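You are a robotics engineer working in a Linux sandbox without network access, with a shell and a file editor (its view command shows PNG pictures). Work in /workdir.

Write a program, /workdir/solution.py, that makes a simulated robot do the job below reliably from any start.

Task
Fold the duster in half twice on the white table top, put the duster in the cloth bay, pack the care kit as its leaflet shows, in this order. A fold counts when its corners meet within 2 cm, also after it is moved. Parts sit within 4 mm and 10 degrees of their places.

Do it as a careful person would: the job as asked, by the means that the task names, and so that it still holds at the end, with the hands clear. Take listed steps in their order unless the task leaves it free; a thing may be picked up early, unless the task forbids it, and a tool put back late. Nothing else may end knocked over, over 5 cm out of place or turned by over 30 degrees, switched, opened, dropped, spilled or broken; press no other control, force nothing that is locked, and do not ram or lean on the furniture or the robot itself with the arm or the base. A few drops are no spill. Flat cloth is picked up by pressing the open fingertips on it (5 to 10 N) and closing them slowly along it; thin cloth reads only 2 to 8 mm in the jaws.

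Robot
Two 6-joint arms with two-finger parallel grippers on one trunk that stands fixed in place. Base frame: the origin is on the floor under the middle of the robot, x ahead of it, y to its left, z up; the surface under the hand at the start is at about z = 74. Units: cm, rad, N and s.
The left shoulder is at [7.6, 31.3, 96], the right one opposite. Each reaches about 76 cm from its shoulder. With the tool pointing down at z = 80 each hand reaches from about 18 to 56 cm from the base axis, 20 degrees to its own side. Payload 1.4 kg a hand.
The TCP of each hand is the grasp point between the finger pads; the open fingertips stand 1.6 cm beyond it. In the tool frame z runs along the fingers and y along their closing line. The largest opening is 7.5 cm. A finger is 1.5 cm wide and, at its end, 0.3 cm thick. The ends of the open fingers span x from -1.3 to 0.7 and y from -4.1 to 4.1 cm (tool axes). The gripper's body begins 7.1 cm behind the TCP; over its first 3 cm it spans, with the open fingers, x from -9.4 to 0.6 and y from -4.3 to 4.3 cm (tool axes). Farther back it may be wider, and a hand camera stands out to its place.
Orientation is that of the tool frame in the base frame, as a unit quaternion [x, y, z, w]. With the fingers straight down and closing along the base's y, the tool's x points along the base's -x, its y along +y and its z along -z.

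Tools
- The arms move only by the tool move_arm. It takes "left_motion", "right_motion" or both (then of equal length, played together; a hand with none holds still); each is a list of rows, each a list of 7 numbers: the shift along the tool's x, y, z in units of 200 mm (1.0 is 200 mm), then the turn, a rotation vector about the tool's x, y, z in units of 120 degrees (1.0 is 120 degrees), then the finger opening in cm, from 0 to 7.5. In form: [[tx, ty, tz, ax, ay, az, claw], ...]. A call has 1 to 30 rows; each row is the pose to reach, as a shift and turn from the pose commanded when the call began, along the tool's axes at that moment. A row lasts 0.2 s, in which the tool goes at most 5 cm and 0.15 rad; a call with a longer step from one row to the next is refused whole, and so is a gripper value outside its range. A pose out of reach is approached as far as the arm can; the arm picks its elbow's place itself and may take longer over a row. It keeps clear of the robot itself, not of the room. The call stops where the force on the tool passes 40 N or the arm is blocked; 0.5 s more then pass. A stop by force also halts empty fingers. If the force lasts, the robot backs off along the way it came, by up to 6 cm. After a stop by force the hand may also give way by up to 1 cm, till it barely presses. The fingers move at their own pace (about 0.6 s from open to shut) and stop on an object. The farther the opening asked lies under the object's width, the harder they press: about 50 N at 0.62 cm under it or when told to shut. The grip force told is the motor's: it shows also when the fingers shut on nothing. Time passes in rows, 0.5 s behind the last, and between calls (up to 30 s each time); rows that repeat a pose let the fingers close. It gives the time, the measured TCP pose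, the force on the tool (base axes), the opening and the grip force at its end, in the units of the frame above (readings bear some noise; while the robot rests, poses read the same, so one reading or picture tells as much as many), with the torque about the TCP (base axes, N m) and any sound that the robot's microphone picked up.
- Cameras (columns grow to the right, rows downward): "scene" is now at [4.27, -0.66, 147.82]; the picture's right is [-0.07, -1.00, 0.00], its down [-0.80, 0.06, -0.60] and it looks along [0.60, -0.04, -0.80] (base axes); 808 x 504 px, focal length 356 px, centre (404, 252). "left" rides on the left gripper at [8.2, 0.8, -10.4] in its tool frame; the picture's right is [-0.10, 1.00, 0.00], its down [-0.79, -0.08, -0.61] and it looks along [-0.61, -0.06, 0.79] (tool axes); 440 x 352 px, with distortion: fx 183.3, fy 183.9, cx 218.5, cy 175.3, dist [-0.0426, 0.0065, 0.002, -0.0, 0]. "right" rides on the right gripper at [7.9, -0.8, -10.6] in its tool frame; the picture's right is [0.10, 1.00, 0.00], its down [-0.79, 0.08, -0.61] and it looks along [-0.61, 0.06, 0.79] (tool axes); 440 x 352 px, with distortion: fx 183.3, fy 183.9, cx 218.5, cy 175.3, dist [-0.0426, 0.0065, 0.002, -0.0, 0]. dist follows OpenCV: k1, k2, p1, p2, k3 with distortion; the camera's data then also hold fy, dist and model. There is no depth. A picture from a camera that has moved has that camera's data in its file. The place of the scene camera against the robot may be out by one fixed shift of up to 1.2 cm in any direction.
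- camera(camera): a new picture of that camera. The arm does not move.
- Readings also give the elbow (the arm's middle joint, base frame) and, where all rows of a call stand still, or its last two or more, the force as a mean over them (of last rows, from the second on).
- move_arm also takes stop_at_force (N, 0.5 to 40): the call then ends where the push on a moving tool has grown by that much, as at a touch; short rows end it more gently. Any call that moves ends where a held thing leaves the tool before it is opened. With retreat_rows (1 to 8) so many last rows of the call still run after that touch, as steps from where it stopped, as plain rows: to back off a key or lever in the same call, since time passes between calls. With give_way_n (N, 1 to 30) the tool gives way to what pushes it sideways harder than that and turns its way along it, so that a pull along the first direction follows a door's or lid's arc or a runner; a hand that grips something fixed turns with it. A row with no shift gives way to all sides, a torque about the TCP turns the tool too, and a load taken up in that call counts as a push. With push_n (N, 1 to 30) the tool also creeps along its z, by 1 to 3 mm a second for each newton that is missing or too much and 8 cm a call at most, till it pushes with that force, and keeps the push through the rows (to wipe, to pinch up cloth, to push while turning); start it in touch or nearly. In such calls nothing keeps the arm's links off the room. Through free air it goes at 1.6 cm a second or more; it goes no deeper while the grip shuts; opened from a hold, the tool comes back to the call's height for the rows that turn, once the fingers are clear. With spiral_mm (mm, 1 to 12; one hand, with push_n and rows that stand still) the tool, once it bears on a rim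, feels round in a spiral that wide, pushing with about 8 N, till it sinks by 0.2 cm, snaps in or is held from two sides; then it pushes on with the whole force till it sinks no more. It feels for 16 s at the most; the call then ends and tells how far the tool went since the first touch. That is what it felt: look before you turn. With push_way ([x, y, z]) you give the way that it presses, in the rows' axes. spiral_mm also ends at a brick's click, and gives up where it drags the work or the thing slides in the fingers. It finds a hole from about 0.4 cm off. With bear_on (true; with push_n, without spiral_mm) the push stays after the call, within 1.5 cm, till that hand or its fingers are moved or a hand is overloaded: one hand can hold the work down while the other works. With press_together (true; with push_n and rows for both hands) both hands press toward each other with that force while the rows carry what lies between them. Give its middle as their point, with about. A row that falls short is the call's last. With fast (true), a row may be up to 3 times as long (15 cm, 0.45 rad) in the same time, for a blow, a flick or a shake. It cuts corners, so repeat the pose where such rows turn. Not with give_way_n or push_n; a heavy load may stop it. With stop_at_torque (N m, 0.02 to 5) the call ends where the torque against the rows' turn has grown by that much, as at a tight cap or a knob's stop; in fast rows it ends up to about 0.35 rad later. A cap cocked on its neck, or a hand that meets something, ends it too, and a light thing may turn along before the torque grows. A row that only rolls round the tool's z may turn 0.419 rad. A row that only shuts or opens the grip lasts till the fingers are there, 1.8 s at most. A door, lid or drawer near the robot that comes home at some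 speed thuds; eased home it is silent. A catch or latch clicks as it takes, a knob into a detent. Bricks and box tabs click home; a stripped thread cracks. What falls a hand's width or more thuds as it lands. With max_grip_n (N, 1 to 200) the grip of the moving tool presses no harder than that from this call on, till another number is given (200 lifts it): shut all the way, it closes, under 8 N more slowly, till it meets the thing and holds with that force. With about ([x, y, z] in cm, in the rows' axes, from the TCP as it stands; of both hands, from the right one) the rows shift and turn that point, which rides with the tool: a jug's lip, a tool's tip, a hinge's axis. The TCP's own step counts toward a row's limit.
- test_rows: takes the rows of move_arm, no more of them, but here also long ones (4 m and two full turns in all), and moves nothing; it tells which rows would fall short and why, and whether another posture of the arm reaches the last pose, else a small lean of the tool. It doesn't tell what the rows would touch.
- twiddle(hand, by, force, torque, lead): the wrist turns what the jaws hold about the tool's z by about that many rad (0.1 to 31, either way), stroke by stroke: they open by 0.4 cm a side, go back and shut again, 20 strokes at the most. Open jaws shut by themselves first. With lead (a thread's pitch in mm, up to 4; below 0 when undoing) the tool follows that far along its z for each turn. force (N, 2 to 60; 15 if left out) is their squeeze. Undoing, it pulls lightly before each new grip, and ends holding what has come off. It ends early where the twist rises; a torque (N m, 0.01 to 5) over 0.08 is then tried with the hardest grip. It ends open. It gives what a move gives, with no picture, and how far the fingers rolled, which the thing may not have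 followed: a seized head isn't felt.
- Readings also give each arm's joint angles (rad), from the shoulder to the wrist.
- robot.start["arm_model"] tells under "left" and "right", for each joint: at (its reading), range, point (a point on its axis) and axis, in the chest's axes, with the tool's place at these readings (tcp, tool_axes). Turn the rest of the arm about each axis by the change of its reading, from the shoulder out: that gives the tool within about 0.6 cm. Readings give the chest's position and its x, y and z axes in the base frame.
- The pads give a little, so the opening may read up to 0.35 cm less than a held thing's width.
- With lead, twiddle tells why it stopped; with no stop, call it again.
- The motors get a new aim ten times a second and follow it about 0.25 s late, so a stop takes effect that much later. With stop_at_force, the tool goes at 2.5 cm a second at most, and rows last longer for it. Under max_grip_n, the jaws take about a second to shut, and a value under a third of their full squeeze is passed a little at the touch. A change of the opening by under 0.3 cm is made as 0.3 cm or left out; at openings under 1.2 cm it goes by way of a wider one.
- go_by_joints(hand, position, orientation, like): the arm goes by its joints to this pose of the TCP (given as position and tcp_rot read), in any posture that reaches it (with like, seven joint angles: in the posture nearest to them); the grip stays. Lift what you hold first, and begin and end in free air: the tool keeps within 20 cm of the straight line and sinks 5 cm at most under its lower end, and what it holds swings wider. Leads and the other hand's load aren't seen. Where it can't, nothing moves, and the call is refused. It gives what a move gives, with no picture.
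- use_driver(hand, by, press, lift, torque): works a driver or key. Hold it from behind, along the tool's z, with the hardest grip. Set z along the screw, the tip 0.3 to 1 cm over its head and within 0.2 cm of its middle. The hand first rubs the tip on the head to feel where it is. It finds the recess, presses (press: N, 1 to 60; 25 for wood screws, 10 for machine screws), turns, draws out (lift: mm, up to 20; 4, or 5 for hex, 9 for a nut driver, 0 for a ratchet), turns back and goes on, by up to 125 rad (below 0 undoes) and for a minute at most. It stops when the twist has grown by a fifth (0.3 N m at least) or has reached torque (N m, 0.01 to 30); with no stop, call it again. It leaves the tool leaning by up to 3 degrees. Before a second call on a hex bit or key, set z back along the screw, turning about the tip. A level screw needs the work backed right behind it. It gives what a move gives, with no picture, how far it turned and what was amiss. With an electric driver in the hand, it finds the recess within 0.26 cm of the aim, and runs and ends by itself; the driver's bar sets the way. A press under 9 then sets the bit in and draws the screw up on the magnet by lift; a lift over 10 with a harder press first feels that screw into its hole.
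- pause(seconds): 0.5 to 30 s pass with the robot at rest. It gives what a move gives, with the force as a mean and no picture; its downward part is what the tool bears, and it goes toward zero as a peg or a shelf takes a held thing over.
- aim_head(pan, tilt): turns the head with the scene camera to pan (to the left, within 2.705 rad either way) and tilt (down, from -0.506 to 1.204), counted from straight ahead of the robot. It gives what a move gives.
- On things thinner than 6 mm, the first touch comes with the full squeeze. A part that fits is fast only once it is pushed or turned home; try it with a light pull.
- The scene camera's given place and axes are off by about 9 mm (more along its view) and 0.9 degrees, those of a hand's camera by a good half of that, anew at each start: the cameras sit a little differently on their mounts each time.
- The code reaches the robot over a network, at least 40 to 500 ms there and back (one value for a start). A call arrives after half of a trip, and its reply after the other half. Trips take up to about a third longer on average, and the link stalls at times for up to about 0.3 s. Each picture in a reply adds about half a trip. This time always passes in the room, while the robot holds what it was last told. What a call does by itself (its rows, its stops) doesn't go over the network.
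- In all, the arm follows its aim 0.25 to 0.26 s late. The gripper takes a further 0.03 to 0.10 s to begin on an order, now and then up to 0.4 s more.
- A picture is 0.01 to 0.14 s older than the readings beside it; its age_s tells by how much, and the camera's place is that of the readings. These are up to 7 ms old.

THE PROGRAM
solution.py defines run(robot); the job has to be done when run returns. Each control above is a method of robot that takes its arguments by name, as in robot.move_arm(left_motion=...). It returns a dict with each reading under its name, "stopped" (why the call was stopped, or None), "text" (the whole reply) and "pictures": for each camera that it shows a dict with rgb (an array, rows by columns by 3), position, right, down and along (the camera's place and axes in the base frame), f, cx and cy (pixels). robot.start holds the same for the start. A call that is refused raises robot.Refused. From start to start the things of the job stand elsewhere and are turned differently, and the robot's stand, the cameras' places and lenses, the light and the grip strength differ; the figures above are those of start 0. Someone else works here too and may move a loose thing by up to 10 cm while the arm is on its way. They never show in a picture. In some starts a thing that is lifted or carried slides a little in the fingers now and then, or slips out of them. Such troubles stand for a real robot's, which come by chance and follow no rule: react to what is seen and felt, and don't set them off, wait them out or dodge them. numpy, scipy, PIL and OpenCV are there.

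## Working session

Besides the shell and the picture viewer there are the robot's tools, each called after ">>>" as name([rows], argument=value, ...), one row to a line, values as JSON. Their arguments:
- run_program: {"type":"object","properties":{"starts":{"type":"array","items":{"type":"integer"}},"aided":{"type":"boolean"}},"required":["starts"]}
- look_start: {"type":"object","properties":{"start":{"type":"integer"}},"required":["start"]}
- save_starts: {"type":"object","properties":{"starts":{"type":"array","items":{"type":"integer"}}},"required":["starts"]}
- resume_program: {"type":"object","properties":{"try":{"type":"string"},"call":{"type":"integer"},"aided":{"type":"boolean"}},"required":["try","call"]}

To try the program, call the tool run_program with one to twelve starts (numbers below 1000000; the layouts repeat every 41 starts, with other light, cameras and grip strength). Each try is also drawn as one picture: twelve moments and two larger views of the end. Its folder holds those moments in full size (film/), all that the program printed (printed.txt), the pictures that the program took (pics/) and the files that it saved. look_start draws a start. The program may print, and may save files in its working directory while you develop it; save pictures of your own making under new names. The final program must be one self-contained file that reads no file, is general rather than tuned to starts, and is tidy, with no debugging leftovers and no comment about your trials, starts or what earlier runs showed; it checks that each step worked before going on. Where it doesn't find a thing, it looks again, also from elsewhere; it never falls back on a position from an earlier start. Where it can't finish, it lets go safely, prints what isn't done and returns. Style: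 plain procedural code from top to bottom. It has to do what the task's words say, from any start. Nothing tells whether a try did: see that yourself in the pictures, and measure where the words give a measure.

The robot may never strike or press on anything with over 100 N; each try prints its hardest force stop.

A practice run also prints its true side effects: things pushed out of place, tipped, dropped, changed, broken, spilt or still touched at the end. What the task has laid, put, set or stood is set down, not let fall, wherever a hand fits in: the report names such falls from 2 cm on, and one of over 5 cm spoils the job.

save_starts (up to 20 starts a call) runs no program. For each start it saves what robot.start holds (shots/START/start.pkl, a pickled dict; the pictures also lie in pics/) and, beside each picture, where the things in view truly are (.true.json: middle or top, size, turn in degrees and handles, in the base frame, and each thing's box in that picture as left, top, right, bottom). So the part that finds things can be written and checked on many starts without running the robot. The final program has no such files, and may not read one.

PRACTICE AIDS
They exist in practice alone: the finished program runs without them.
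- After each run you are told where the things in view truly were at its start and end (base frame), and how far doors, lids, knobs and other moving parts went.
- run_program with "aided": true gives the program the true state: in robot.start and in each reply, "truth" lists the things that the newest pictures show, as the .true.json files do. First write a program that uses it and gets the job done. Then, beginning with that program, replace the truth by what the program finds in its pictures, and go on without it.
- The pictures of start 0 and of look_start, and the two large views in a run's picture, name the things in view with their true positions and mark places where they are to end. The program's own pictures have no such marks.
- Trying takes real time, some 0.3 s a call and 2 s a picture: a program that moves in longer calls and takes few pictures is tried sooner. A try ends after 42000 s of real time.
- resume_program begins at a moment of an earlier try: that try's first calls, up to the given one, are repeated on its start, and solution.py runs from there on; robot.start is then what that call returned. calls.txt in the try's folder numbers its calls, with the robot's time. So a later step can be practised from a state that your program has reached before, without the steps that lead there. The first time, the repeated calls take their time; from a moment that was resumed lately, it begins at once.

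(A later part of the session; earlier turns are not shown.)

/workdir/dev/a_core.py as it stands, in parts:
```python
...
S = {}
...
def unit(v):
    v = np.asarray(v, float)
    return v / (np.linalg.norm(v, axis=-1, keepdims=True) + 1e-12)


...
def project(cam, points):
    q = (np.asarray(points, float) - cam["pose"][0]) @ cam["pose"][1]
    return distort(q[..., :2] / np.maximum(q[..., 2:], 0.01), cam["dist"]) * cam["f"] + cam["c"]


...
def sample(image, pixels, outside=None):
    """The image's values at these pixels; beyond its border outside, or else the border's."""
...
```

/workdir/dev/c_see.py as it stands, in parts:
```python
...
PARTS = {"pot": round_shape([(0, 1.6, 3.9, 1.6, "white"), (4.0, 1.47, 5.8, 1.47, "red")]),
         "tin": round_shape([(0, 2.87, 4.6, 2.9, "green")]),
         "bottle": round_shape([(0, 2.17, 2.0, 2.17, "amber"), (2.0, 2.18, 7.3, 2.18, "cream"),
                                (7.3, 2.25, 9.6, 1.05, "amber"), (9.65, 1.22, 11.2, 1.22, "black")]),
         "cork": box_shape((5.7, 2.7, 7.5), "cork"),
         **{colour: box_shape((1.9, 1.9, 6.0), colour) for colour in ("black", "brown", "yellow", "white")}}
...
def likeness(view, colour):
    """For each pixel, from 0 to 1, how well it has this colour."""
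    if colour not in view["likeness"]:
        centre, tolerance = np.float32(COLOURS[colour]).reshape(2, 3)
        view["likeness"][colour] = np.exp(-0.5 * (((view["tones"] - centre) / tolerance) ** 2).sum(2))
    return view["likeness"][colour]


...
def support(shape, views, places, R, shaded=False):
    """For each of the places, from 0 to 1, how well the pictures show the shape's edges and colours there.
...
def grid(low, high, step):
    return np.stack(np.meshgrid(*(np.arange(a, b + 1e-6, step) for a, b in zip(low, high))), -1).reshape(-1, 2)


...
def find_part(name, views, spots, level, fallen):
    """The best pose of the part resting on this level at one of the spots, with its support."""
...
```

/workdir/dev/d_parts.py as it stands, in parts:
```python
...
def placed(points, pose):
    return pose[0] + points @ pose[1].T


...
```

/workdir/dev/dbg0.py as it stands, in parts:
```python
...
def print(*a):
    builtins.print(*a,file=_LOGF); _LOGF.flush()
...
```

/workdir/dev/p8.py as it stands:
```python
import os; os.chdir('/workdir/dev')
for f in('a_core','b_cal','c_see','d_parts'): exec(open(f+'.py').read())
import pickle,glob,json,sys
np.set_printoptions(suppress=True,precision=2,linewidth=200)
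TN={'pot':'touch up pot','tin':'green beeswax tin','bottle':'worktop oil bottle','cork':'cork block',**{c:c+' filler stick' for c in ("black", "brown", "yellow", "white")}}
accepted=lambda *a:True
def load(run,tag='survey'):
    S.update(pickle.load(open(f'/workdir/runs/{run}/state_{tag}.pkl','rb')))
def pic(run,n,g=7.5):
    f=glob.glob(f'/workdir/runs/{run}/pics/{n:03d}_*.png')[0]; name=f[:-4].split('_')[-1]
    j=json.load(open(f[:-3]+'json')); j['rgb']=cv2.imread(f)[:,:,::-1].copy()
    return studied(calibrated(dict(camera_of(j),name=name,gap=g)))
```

```bash
cd /workdir/runs && grep -n "white" 184_start22/log.txt | head -12 | cut -c1-200; awk '$1>1590 && $1<1640' 184_start22/log.txt | grep -v caddy_from | cut -c1-200; grep " caddy 0" 184_start22/log.txt; for d in 184*; do echo $d $(head -4 $d/log.txt | tr -d '\n' | cut -c1-150) $(grep -m1 " caddy 0" $d/log.txt | cut -c35-200); done
```

```text
5:  50.0 caddy 0.8702058925990117 [ 43.54 -39.48  74.  ] table [56.58 -6.86] {'black': -9.15, 'brown': -5.45, 'yellow': 5.45, 'white': 9.15}
13:  50.0 search white 9 0.46 [62.5 18.  77. ] [62.1, 17.8, 77.0]
44: 159.0 shift left white pitch 30 cost 1.57 [62.53 18.02 77.  ] [44.58 29.64 77.  ]
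45: 165.0 look white 0.50 [ 0.05  0.1  -0.  ] [62.1, 17.8, 77.0]
46: 167.7 look white 0.67 [-0.2   0.35 -0.  ] [62.1, 17.8, 77.0]
534:1589.9 shift left white pitch 40 cost 2.14 [44.62 29.55 77.  ] [ 28.08 -21.36  77.  ]
535:1599.1 look white 0.75 [ 0.43 -0.22 -0.  ] [44.5, 29.0, 77.0]
536:1602.8 look white 0.69 [-0.01  0.11 -0.  ] [44.5, 29.0, 77.0]
541:1624.2 insert white pitch -8 cost 0.86 [ 29.59 -22.31  77.  ] 90.0 0.0
542:1632.8 look white 0.27 [ 1.61 -0.39  0.  ] [33.2, -23.4, 74.9]
543:1639.5 search white 1 0.40 [ 32.5 -22.4  77. ] 0.63 [ 33.7 -23.3  74.9] [33.2, -23.4, 74.9]
544:1647.7 search white 3 0.42 [ 31.7 -22.8  77. ] 0.63 [ 33.6 -23.4  74.9] [33.2, -23.4, 74.9]
1599.1 look white 0.75 [ 0.43 -0.22 -0.  ] [44.5, 29.0, 77.0]
1602.8 look white 0.69 [-0.01  0.11 -0.  ] [44.5, 29.0, 77.0]
1605.3 gripped left p [44.12 29.38 79.1 ] aim [44.16 29.35 78.77] F [-1.5, 0.6, 0.2] T [0.01, -0.01, 0.03] gap 1.82 50.2 None
1605.3 in hand 0.65 [0.68 0.   2.21] [0. 0. 0.] [0. 0. 0.]
1610.3 in hand 0.66 [0.68 0.   2.21] [0. 0. 0.] [0. 0. 0.]
1612.5 stood left p [ 29.17 -21.38  81.61] aim [ 27.73 -20.53  78.83] F [0.6, 3.4, 4.4] T [-0.35, 0.11, 0.0] gap 1.86 17.2 None
1624.2 insert white pitch -8 cost 0.86 [ 29.59 -22.31  77.  ] 90.0 0.0
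1632.8 look white 0.27 [ 1.61 -0.39  0.  ] [33.2, -23.4, 74.9]
1639.5 search white 1 0.40 [ 32.5 -22.4  77. ] 0.63 [ 33.7 -23.3  74.9] [33.2, -23.4, 74.9]
  50.0 caddy 0.8702058925990117 [ 43.54 -39.48  74.  ] table [56.58 -6.86] {'black': -9.15, 'brown': -5.45, 'yellow': 5.45, 'white': 9.15}
  50.0 shift caddy 0 0
184_start0 50.2 labels [[0. 0. 0. 1.25] [0. 0. 1.43 0. ] [0. 3.47 0. 0. ] [3.77 0. 0. 0.24]] 43.36 -34.35 74. ] table [56.35 -1.83] {'black': -9.15, 'brown': -5.45, 'yellow': 5.45, 'white': 9.15}
184_start10 59.8 labels [[0. 0. 0. 0.] [0. 0. 0. 0.] [0. 0. 0. 0.] [0. 0. 0. 0.]] 33.22 -39.6 74. ] table [46.67 -6.92] {'black': 9.15, 'brown': 5.45, 'yellow': -5.45, 'white': -9.15}
184_start12 58.3 labels [[0. 0. 0. 1.16] [0. 0. 1.74 0. ] [0. 1.74 0. 0. ] [1.39 0. 0. 0.33]] 38.99 -49.41 74. ] table [ 52.01 -17.06] {'black': -9.15, 'brown': -5.45, 'yellow': 5.45, 'white': 9.15}
184_start15 41.3 labels [[0. 0. 0. 1.2 ] [0. 0. 1.49 0. ] [0. 2.37 0. 0. ] [2.54 0. 0. 0.33]] 43.63 -39.57 74. ] table [56.7 -7.07] {'black': -9.15, 'brown': -5.45, 'yellow': 5.45, 'white': 9.15}
184_start19 38.8 labels [[0. 0. 0. 0.9 ] [0. 0. 1.28 0. ] [0. 0.83 0. 0. ] [0.66 0. 0. 0.62]] 36.91 -44.52 74. ] table [ 50. -11.88] {'black': -9.15, 'brown': -5.45, 'yellow': 5.45, 'white': 9.15}
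184_start2 39.0 labels [[0. 0. 0. 1.02] [0. 0. 1.34 0.01] [0. 2.94 0. 0. ] [2.76 0. 0. 0.32]] 8.07 -39.8 74. ] table [61.13 -7.19] {'black': -9.15, 'brown': -5.45, 'yellow': 5.45, 'white': 9.15}
184_start22 50.0 labels [[0. 0. 0. 1.04] [0. 0. 1.35 0. ] [0. 2.59 0. 0. ] [3.03 0. 0. 0.1 ]] 43.54 -39.48 74. ] table [56.58 -6.86] {'black': -9.15, 'brown': -5.45, 'yellow': 5.45, 'white': 9.15}
184_start25 49.7 labels [[0. 0. 0. 1.32] [0. 0. 1.62 0. ] [0. 1.94 0. 0. ] [1.87 0. 0. 0.23]] 34.67 -44.51 74. ] table [ 47.8 -11.83] {'black': -9.15, 'brown': -5.45, 'yellow': 5.45, 'white': 9.15}
184_start28 50.9 labels [[0. 0. 0. 1. ] [0. 0. 1.28 0. ] [0. 2.56 0. 0. ] [2.1 0. 0. 0.29]] 38.34 -34.42 74. ] table [51.23 -1.58] {'black': -9.15, 'brown': -5.45, 'yellow': 5.45, 'white': 9.15}
184_start4 47.0 labels [[0. 0. 0. 0.69] [0. 0. 1.49 0.01] [0. 1.72 0. 0. ] [1.54 0. 0. 0.44]] 7.51 -49.8 74. ] table [ 50.79 -16.9 ] {'black': -9.15, 'brown': -5.45, 'yellow': 5.45, 'white': 9.15}
184_start6 47.8 labels [[0. 0. 0. 1.15] [0. 0. 1.39 0. ] [0. 2.64 0. 0. ] [2.17 0. 0. 0.28]] 38.31 -34.13 74. ] table [51.46 -1.65] {'black': -9.15, 'brown': -5.45, 'yellow': 5.45, 'white': 9.15}
184_start8 38.0 labels [[0. 0. 0. 0.85] [0. 0. 0.87 0.01] [0. 1.9 0. 0. ] [3.22 0. 0.01 0.32]] 47.84 -44.46 74. ] table [ 60.69 -11.67] {'black': -9.15, 'brown': -5.45, 'yellow': 5.45, 'white': 9.15}
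```

```bash
cd /workdir/dev && cat t20.py | head -50; cat t21.py | head -60
```

```text
"""planner test of clear_zone + pack over the saved layouts"""
import os,sys,json,pickle,builtins,time,glob
os.chdir('/workdir/dev')
for f in('a_core','b_cal','c_see','d_parts','e_cloth','f_run'): exec(open(f+'.py').read())
np.set_printoptions(suppress=True,precision=1,linewidth=200)
TN={'pot':'touch up pot','tin':'green beeswax tin','bottle':'worktop oil bottle','cork':'cork block',**{c:c+' filler stick' for c in ("black", "brown", "yellow", "white")}}
accepted=lambda *a:True
def has_room(hand,pose,spare=0.7):
    c=placed(hand_points(4),pose)-[spare,0,0]
    plate=distances(c,block((-20,-PLATE[1],78),PLATE-[0.5,0,0.5])).min()
    col=(np.linalg.norm(c[:,:2]-BASE[hand][:2],axis=1)[c[:,2]>84]).min(initial=99)
    return plate>1.0 and col>7
LOG=[]
print=lambda *a:LOG.append(' '.join(map(str,a)))
park=check_parts=lambda *a:None
def locate(name): LOG.append('LOCATE '+name)
def take(plan): return inverse(plan['grasp'])
def stand(plan,held): S['parts'][plan['name']]=plan['goal']; return True
def insert(plan,held): return True
look=lambda h:None
height_in_pocket=lambda *a:0.0
st0=pickle.load(open('/workdir/runs/165_start19/state_edge93.pkl','rb'))
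def setup(k,shift=None):
    S.clear(); S.update(st0); S['fix']={h:dict(S['fix'][h],base=(np.zeros(3),np.eye(3)),joints=np.zeros(6),tool=(np.zeros(3),np.eye(3))) for h in SIDE}
    T={}
    for f in glob.glob(f'/workdir/shots/{k}/pics/*.true.json'): T.update({t['name']:t for t in json.load(open(f))['things']})
    S['table']=np.array(T['cloth bay']['top'][:2])+[6.5,32.5]; S['caddy']=(at(S['table']+[-12.9,-32.5],74),np.eye(3))
    S['parts']={n:(np.array(T[TN[n]]['centre'],float),rot([0,0,math.radians(T[TN[n]]['yaw'])])) for n in PARTS if TN[n] in T}
    S['packed']=[]; choose_zone(); note_duster(np.array(T['duster']['corners']+T['duster']['own_corners'])[:,:2])
for k in (list(map(int,sys.argv[1:])) or range(31)):
    setup(k); LOG.clear(); t=time.time()
    shifts=[(0,0),(1.5,0),(3,0)]+[(3,-a) for a in (2.5,5,7.5,10,12.5)]
    sh=next((s for s in shifts if pockets_in_reach(np.array(s)-[0.7,0])),None)
    if sh: S['caddy']=(S['caddy'][0]+at(sh,0),S['caddy'][1])
    clear_zone(); S['duster']=None; bad=[]; n0=sum(l.startswith('shift') for l in LOG); left=[l for l in LOG if 'zone left' in l]
    for n in PARTS:
        if n in S['parts']:
            try: pack(n)
            except Failed: bad.append((n,S['parts'][n][0][:2],round(math.degrees(angle_of(S['parts'][n][1][:,0])))))
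    builtins.print(k,S['table'],len(S['parts']),'caddy',sh,'clear',n0,left,'shifts',sum(l.startswith('shift') for l in LOG)-n0,'steep',[l[6:30] for l in LOG if l.startswith('shift') and abs(int(l.split()[4]))>45],'BAD',bad,'%.0fs'%(time.time()-t),flush=True)
    if len(sys.argv)>1 and len(sys.argv)<4: builtins.print('\n'.join(LOG))
src=open('t20.py').read(); exec(src[:src.index('for k in (list')])
P=[]
for k in range(31):
    setup(k); P.append((S['table'].copy(),[p[:2]-S['table'] for p,_ in S['parts'].values()],S['duster']))
allp=np.array([q for _,ps,_ in P for q in ps]); ab=np.array([q+t for t,ps,_ in P for q in ps])
if sys.argv[1]=='0': builtins.print(allp.min(0),allp.max(0),ab.min(0),ab.max(0),np.linalg.norm(ab-BASE['left'][:2],axis=1).max())
for seed in range(int(sys.argv[1]),int(sys.argv[2])):
    rng=np.random.default_rng(seed); k=int(rng.integers(31)); setup(k); LOG.clear(); pts=[]
    g=rng.normal(0,0.6,2); S['table']=S['table']+g; S['caddy']=(S['caddy'][0]+at(g,0),np.eye(3)); choose_zone()
    for n in PARTS:
        while 1:
            q=allp[rng.integers(len(allp))]+rng.normal(0,2,2); p=q+S['table']
            if q[0]>-31.5 and q[1]<54.5 and p[0]>20.5 and norm(p-BASE['left'][:2])<71 and all(norm(p-o)>2.5+(PARTS[n]['size'][0]+r)/2 for o,r in pts) and distances(at(p,75)[None],S['duster'])[0]>3: break
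        pts.append((p,PARTS[n]['size'][0])); S['parts'][n]=(at(p,74+PARTS[n]['size'][2]/2),rot([0,0,rng.uniform(0,7)]))
    shifts=[(0,0),(1.5,0),(3,0)]+[(3,-a) for a in (2.5,5,7.5,10,12.5)]
    sh=next((s for s in shifts if pockets_in_reach(np.array(s)-[0.7,0])),None)
    if sh: S['caddy']=(S['caddy'][0]+at(sh,0),S['caddy'][1])
    clear_zone(); S['duster']=None; bad=[]; left=[l for l in LOG if 'zone left' in l]
    left=[(n,S['parts'][n][0][:2]) for n in PARTS if not left or n in left[0]]
    for n in 2*list(PARTS):
        if n not in S['packed']:
            try: pack(n)
            except Failed: bad.append((n,S['parts'][n][0][:2],round(math.degrees(angle_of(S['parts'][n][1][:,0])))))
    if bad or left or not sh: builtins.print(seed,S['table'],sh,'LEFT',left,'BAD',bad,flush=True)
```

```bash
cd /workdir/runs/184_start10 && awk '{ if ($0 ~ /camera/) print }' calls.txt | awk '{t=$2+0; if (t>1775 && t<1835) print}' | head; sed -n '1,3p' calls.txt; grep -n "17[789][0-9]\.\|18[0-3][0-9]\." calls.txt | head -30
```

```text
919 1780.3 s camera
921 1792.3 s camera
927 1798.4 s camera
930 1825.8 s camera
936 1831.8 s camera
1 0.4 s test_rows
2 4.1 s move_arm
3 5.9 s aim_head
913:913 1770.4 s camera
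914:914 1771.3 s test_rows
915:915 1771.9 s test_rows
916:916 1774.6 s move_arm
917:917 1775.2 s test_rows
918:918 1779.8 s move_arm
919:919 1780.3 s camera
920:920 1791.8 s move_arm
921:921 1792.3 s camera
922:922 1793.2 s test_rows
923:923 1793.7 s test_rows
924:924 1794.2 s test_rows
925:925 1794.8 s test_rows
926:926 1797.8 s move_arm
927:927 1798.4 s camera
928:928 1822.6 s test_rows
929:929 1825.2 s move_arm
930:930 1825.8 s camera
931:931 1826.6 s test_rows
932:932 1827.2 s test_rows
933:933 1827.8 s test_rows
934:934 1828.3 s test_rows
935:935 1831.3 s move_arm
936:936 1831.8 s camera
937:937 1835.6 s test_rows
938:938 1836.3 s test_rows
939:939 1836.8 s test_rows
940:940 1837.3 s test_rows
```

```bash
cd /workdir/runs/184_start10 && ls pics | grep -E "^9(1[0-9]|2[0-9]|3[0-9])_.*png"; python3 -c "
import cv2,numpy as np,glob
fs=[f for f in sorted(glob.glob('pics/9[123][0-9]_right.png'))][-4:]
cv2.imwrite('/tmp/m.png',np.hstack([cv2.imread(f)[::-1,::-1] for f in fs]))"
```

```text
912_right.png
914_right.png
922_right.png
923_right.png
925_right.png
930_right.png
931_scene.png
934_left.png
937_left.png
939_left.png
```

View /tmp/m.png

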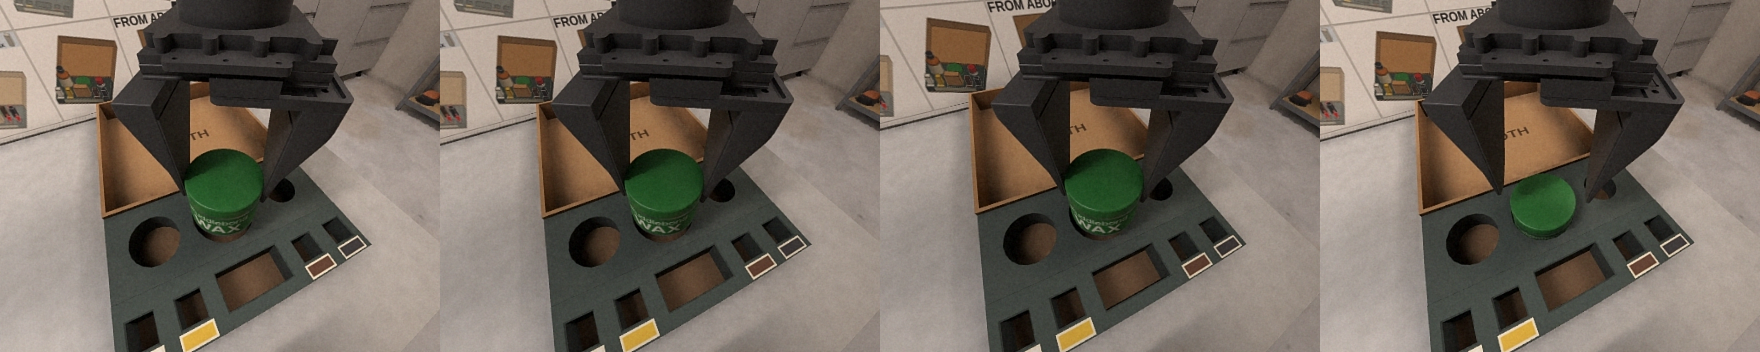

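```bash
cd /workdir/runs/184_start10 && ls pics | grep -E "^(9[4-9][0-9]|10[0-2][0-9])_.*png" | sort -n | tr '\n' ' '; python3 -c "
import cv2,numpy as np,glob
fs=sorted(glob.glob('pics/*png'),key=lambda f:int(f[5:].split('_')[0]))
fs=[f for f in fs if int(f[5:].split('_')[0])>955]
i=[k for k,f in enumerate(fs) if 'scene' in f]
k=[k for k in i if all('right' in g for g in fs[k+1:k+7])][0]
print(fs[k:k+5])
cv2.imwrite('/tmp/m.png',np.hstack([cv2.imread(f)[::-1,::-1] for f in fs[k+1:k+5]]))"
```

```text
943_left.png 950_scene.png 959_right.png 962_right.png 964_right.png 970_scene.png 972_right.png 978_right.png 981_right.png 987_right.png 994_left.png 996_left.png 1002_right.png 1008_right.png 1011_right.png 1015_right.png 1018_left.png 1021_left.png 1027_right.png 1029_right.png ['pics/1058_scene.png', 'pics/1069_right.png', 'pics/1073_right.png', 'pics/1077_right.png', 'pics/1085_right.png']
```

View /tmp/m.png

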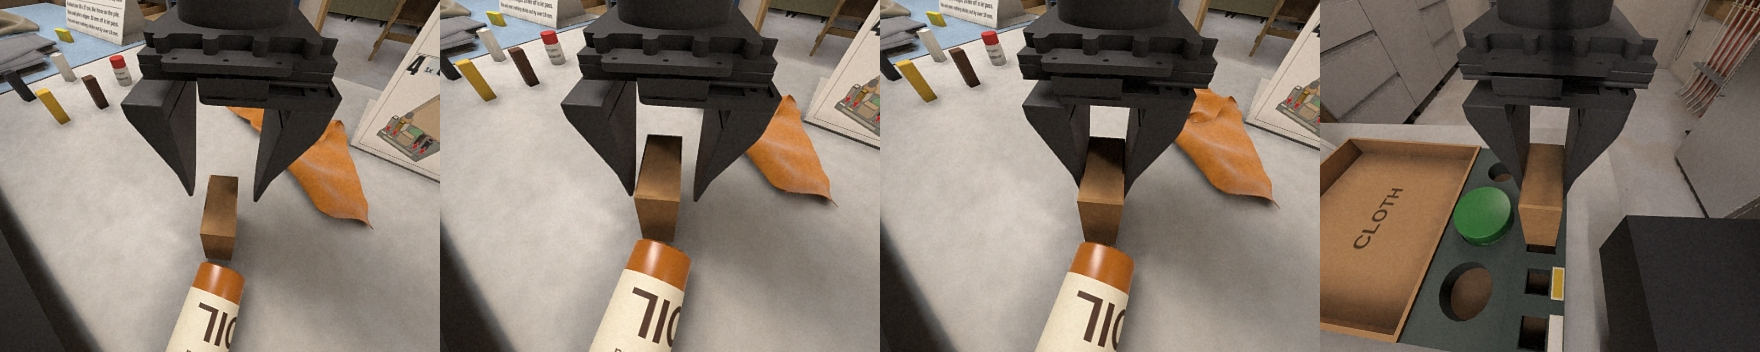

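```bash
cd /workdir/runs/184_start10 && python3 -c "
import cv2,numpy as np,glob
cv2.imwrite('/tmp/m.png',np.hstack([cv2.imread('pics/%d_right.png'%n)[::-1,::-1] for n in (972,978,981,987)]))"
```

```text
(no output)
```

View /tmp/m.png

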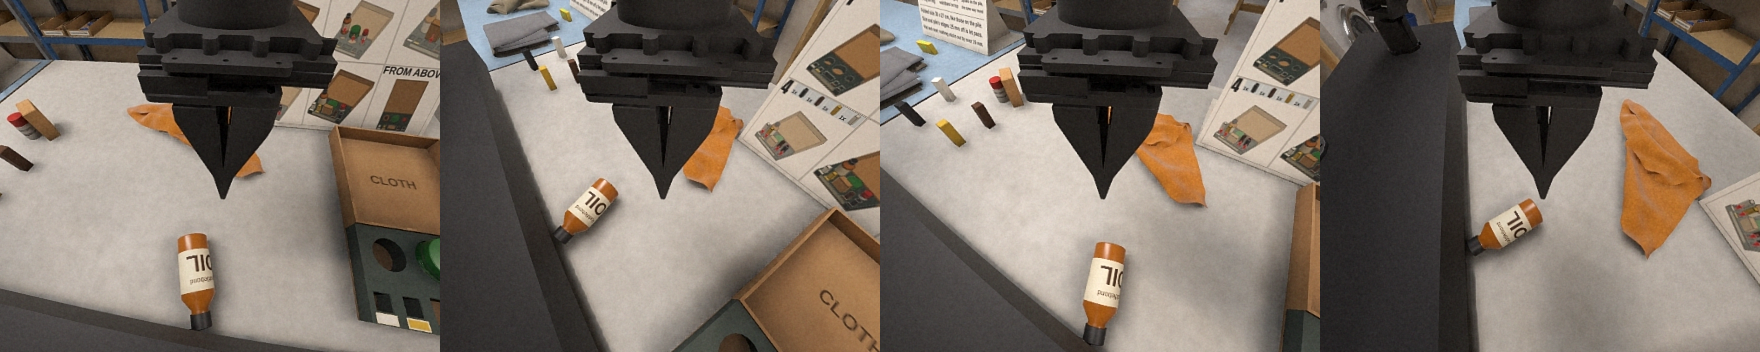

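```bash
cd /workdir/dev && ls ../runs/*_start10/state* | tail -3; cat > t24.py <<'E'
exec(open('/workdir/dev/p8.py').read())
S.update(pickle.load(open(sorted(glob.glob('/workdir/runs/*_start10/state*'))[-1],'rb')))
views=[pic('184_start10',n,0.0) for n in (970,972,978,981,987)]
s,pose=find_part('bottle',views[:3],grid((17,-18),(26,-8),0.5),74,True); print(s,pose[0],pose[1][:,2])
sh=PARTS['bottle']; ims=[]
for v in views:
    print(support(sh,[v],pose[0][None],pose[1]),support(sh,[v],pose[0][None],pose[1],shaded=True))
    pts,n,c=sh['skin']; P=placed(pts,pose); px=project(v,P); ok=((unit(v['pose'][0]-P)*(n@pose[1].T)).sum(-1)>0.2)&(sample(v['free'],px,0)>0)
    for col in set(c): 
        if (ok&(c==col)).any(): print('  ',col,np.median(sample(v['tones'],px[ok&(c==col)]),0),sample(likeness(v,col),px[ok&(c==col)]))
E
python3 t24.py
```

```text
../runs/077_start10/state_flat42.pkl
../runs/077_start10/state_strip49.pkl
../runs/164_start10/state_edge33.pkl
0.3306431582637945 [ 21.26 -12.9   76.25] [-0.95 -0.32  0.  ]
[0.37] [0.59]
   cream [ 0.02  0.09 -0.12] [0.63 0.27 0.31 0.47]
   amber [ 0.46  0.63 -0.78] [0.68 0.38 0.02 0.03]
[0.16] [0.65]
   cream [0.01 0.06 0.1 ] [0.31 0.18 0.24]
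   amber [ 0.49  0.86 -0.88] [0.02 0.01 0.08 0.29 0.1  0.  ]
[0.34] [0.67]
   cream [0.05 0.07 0.01] [0.   0.38 0.1 ]
   amber [ 0.45  0.6  -0.87] [0.81 0.76 0.12 0.01 0.   0.34]
[0.14] [0.62]
   cream [0.01 0.08 0.12] [0.17 0.14 0.23]
   amber [ 0.5   0.91 -0.86] [0.06 0.01 0.4  0.07 0.01 0.  ]
[0.28] [0.63]
   cream [0.02 0.07 0.13] [0.8  0.37 0.1  0.14]
   amber [ 0.4   0.56 -0.78] [0.29 0.04 0.04 0.   0.   0.49 0.41]
```

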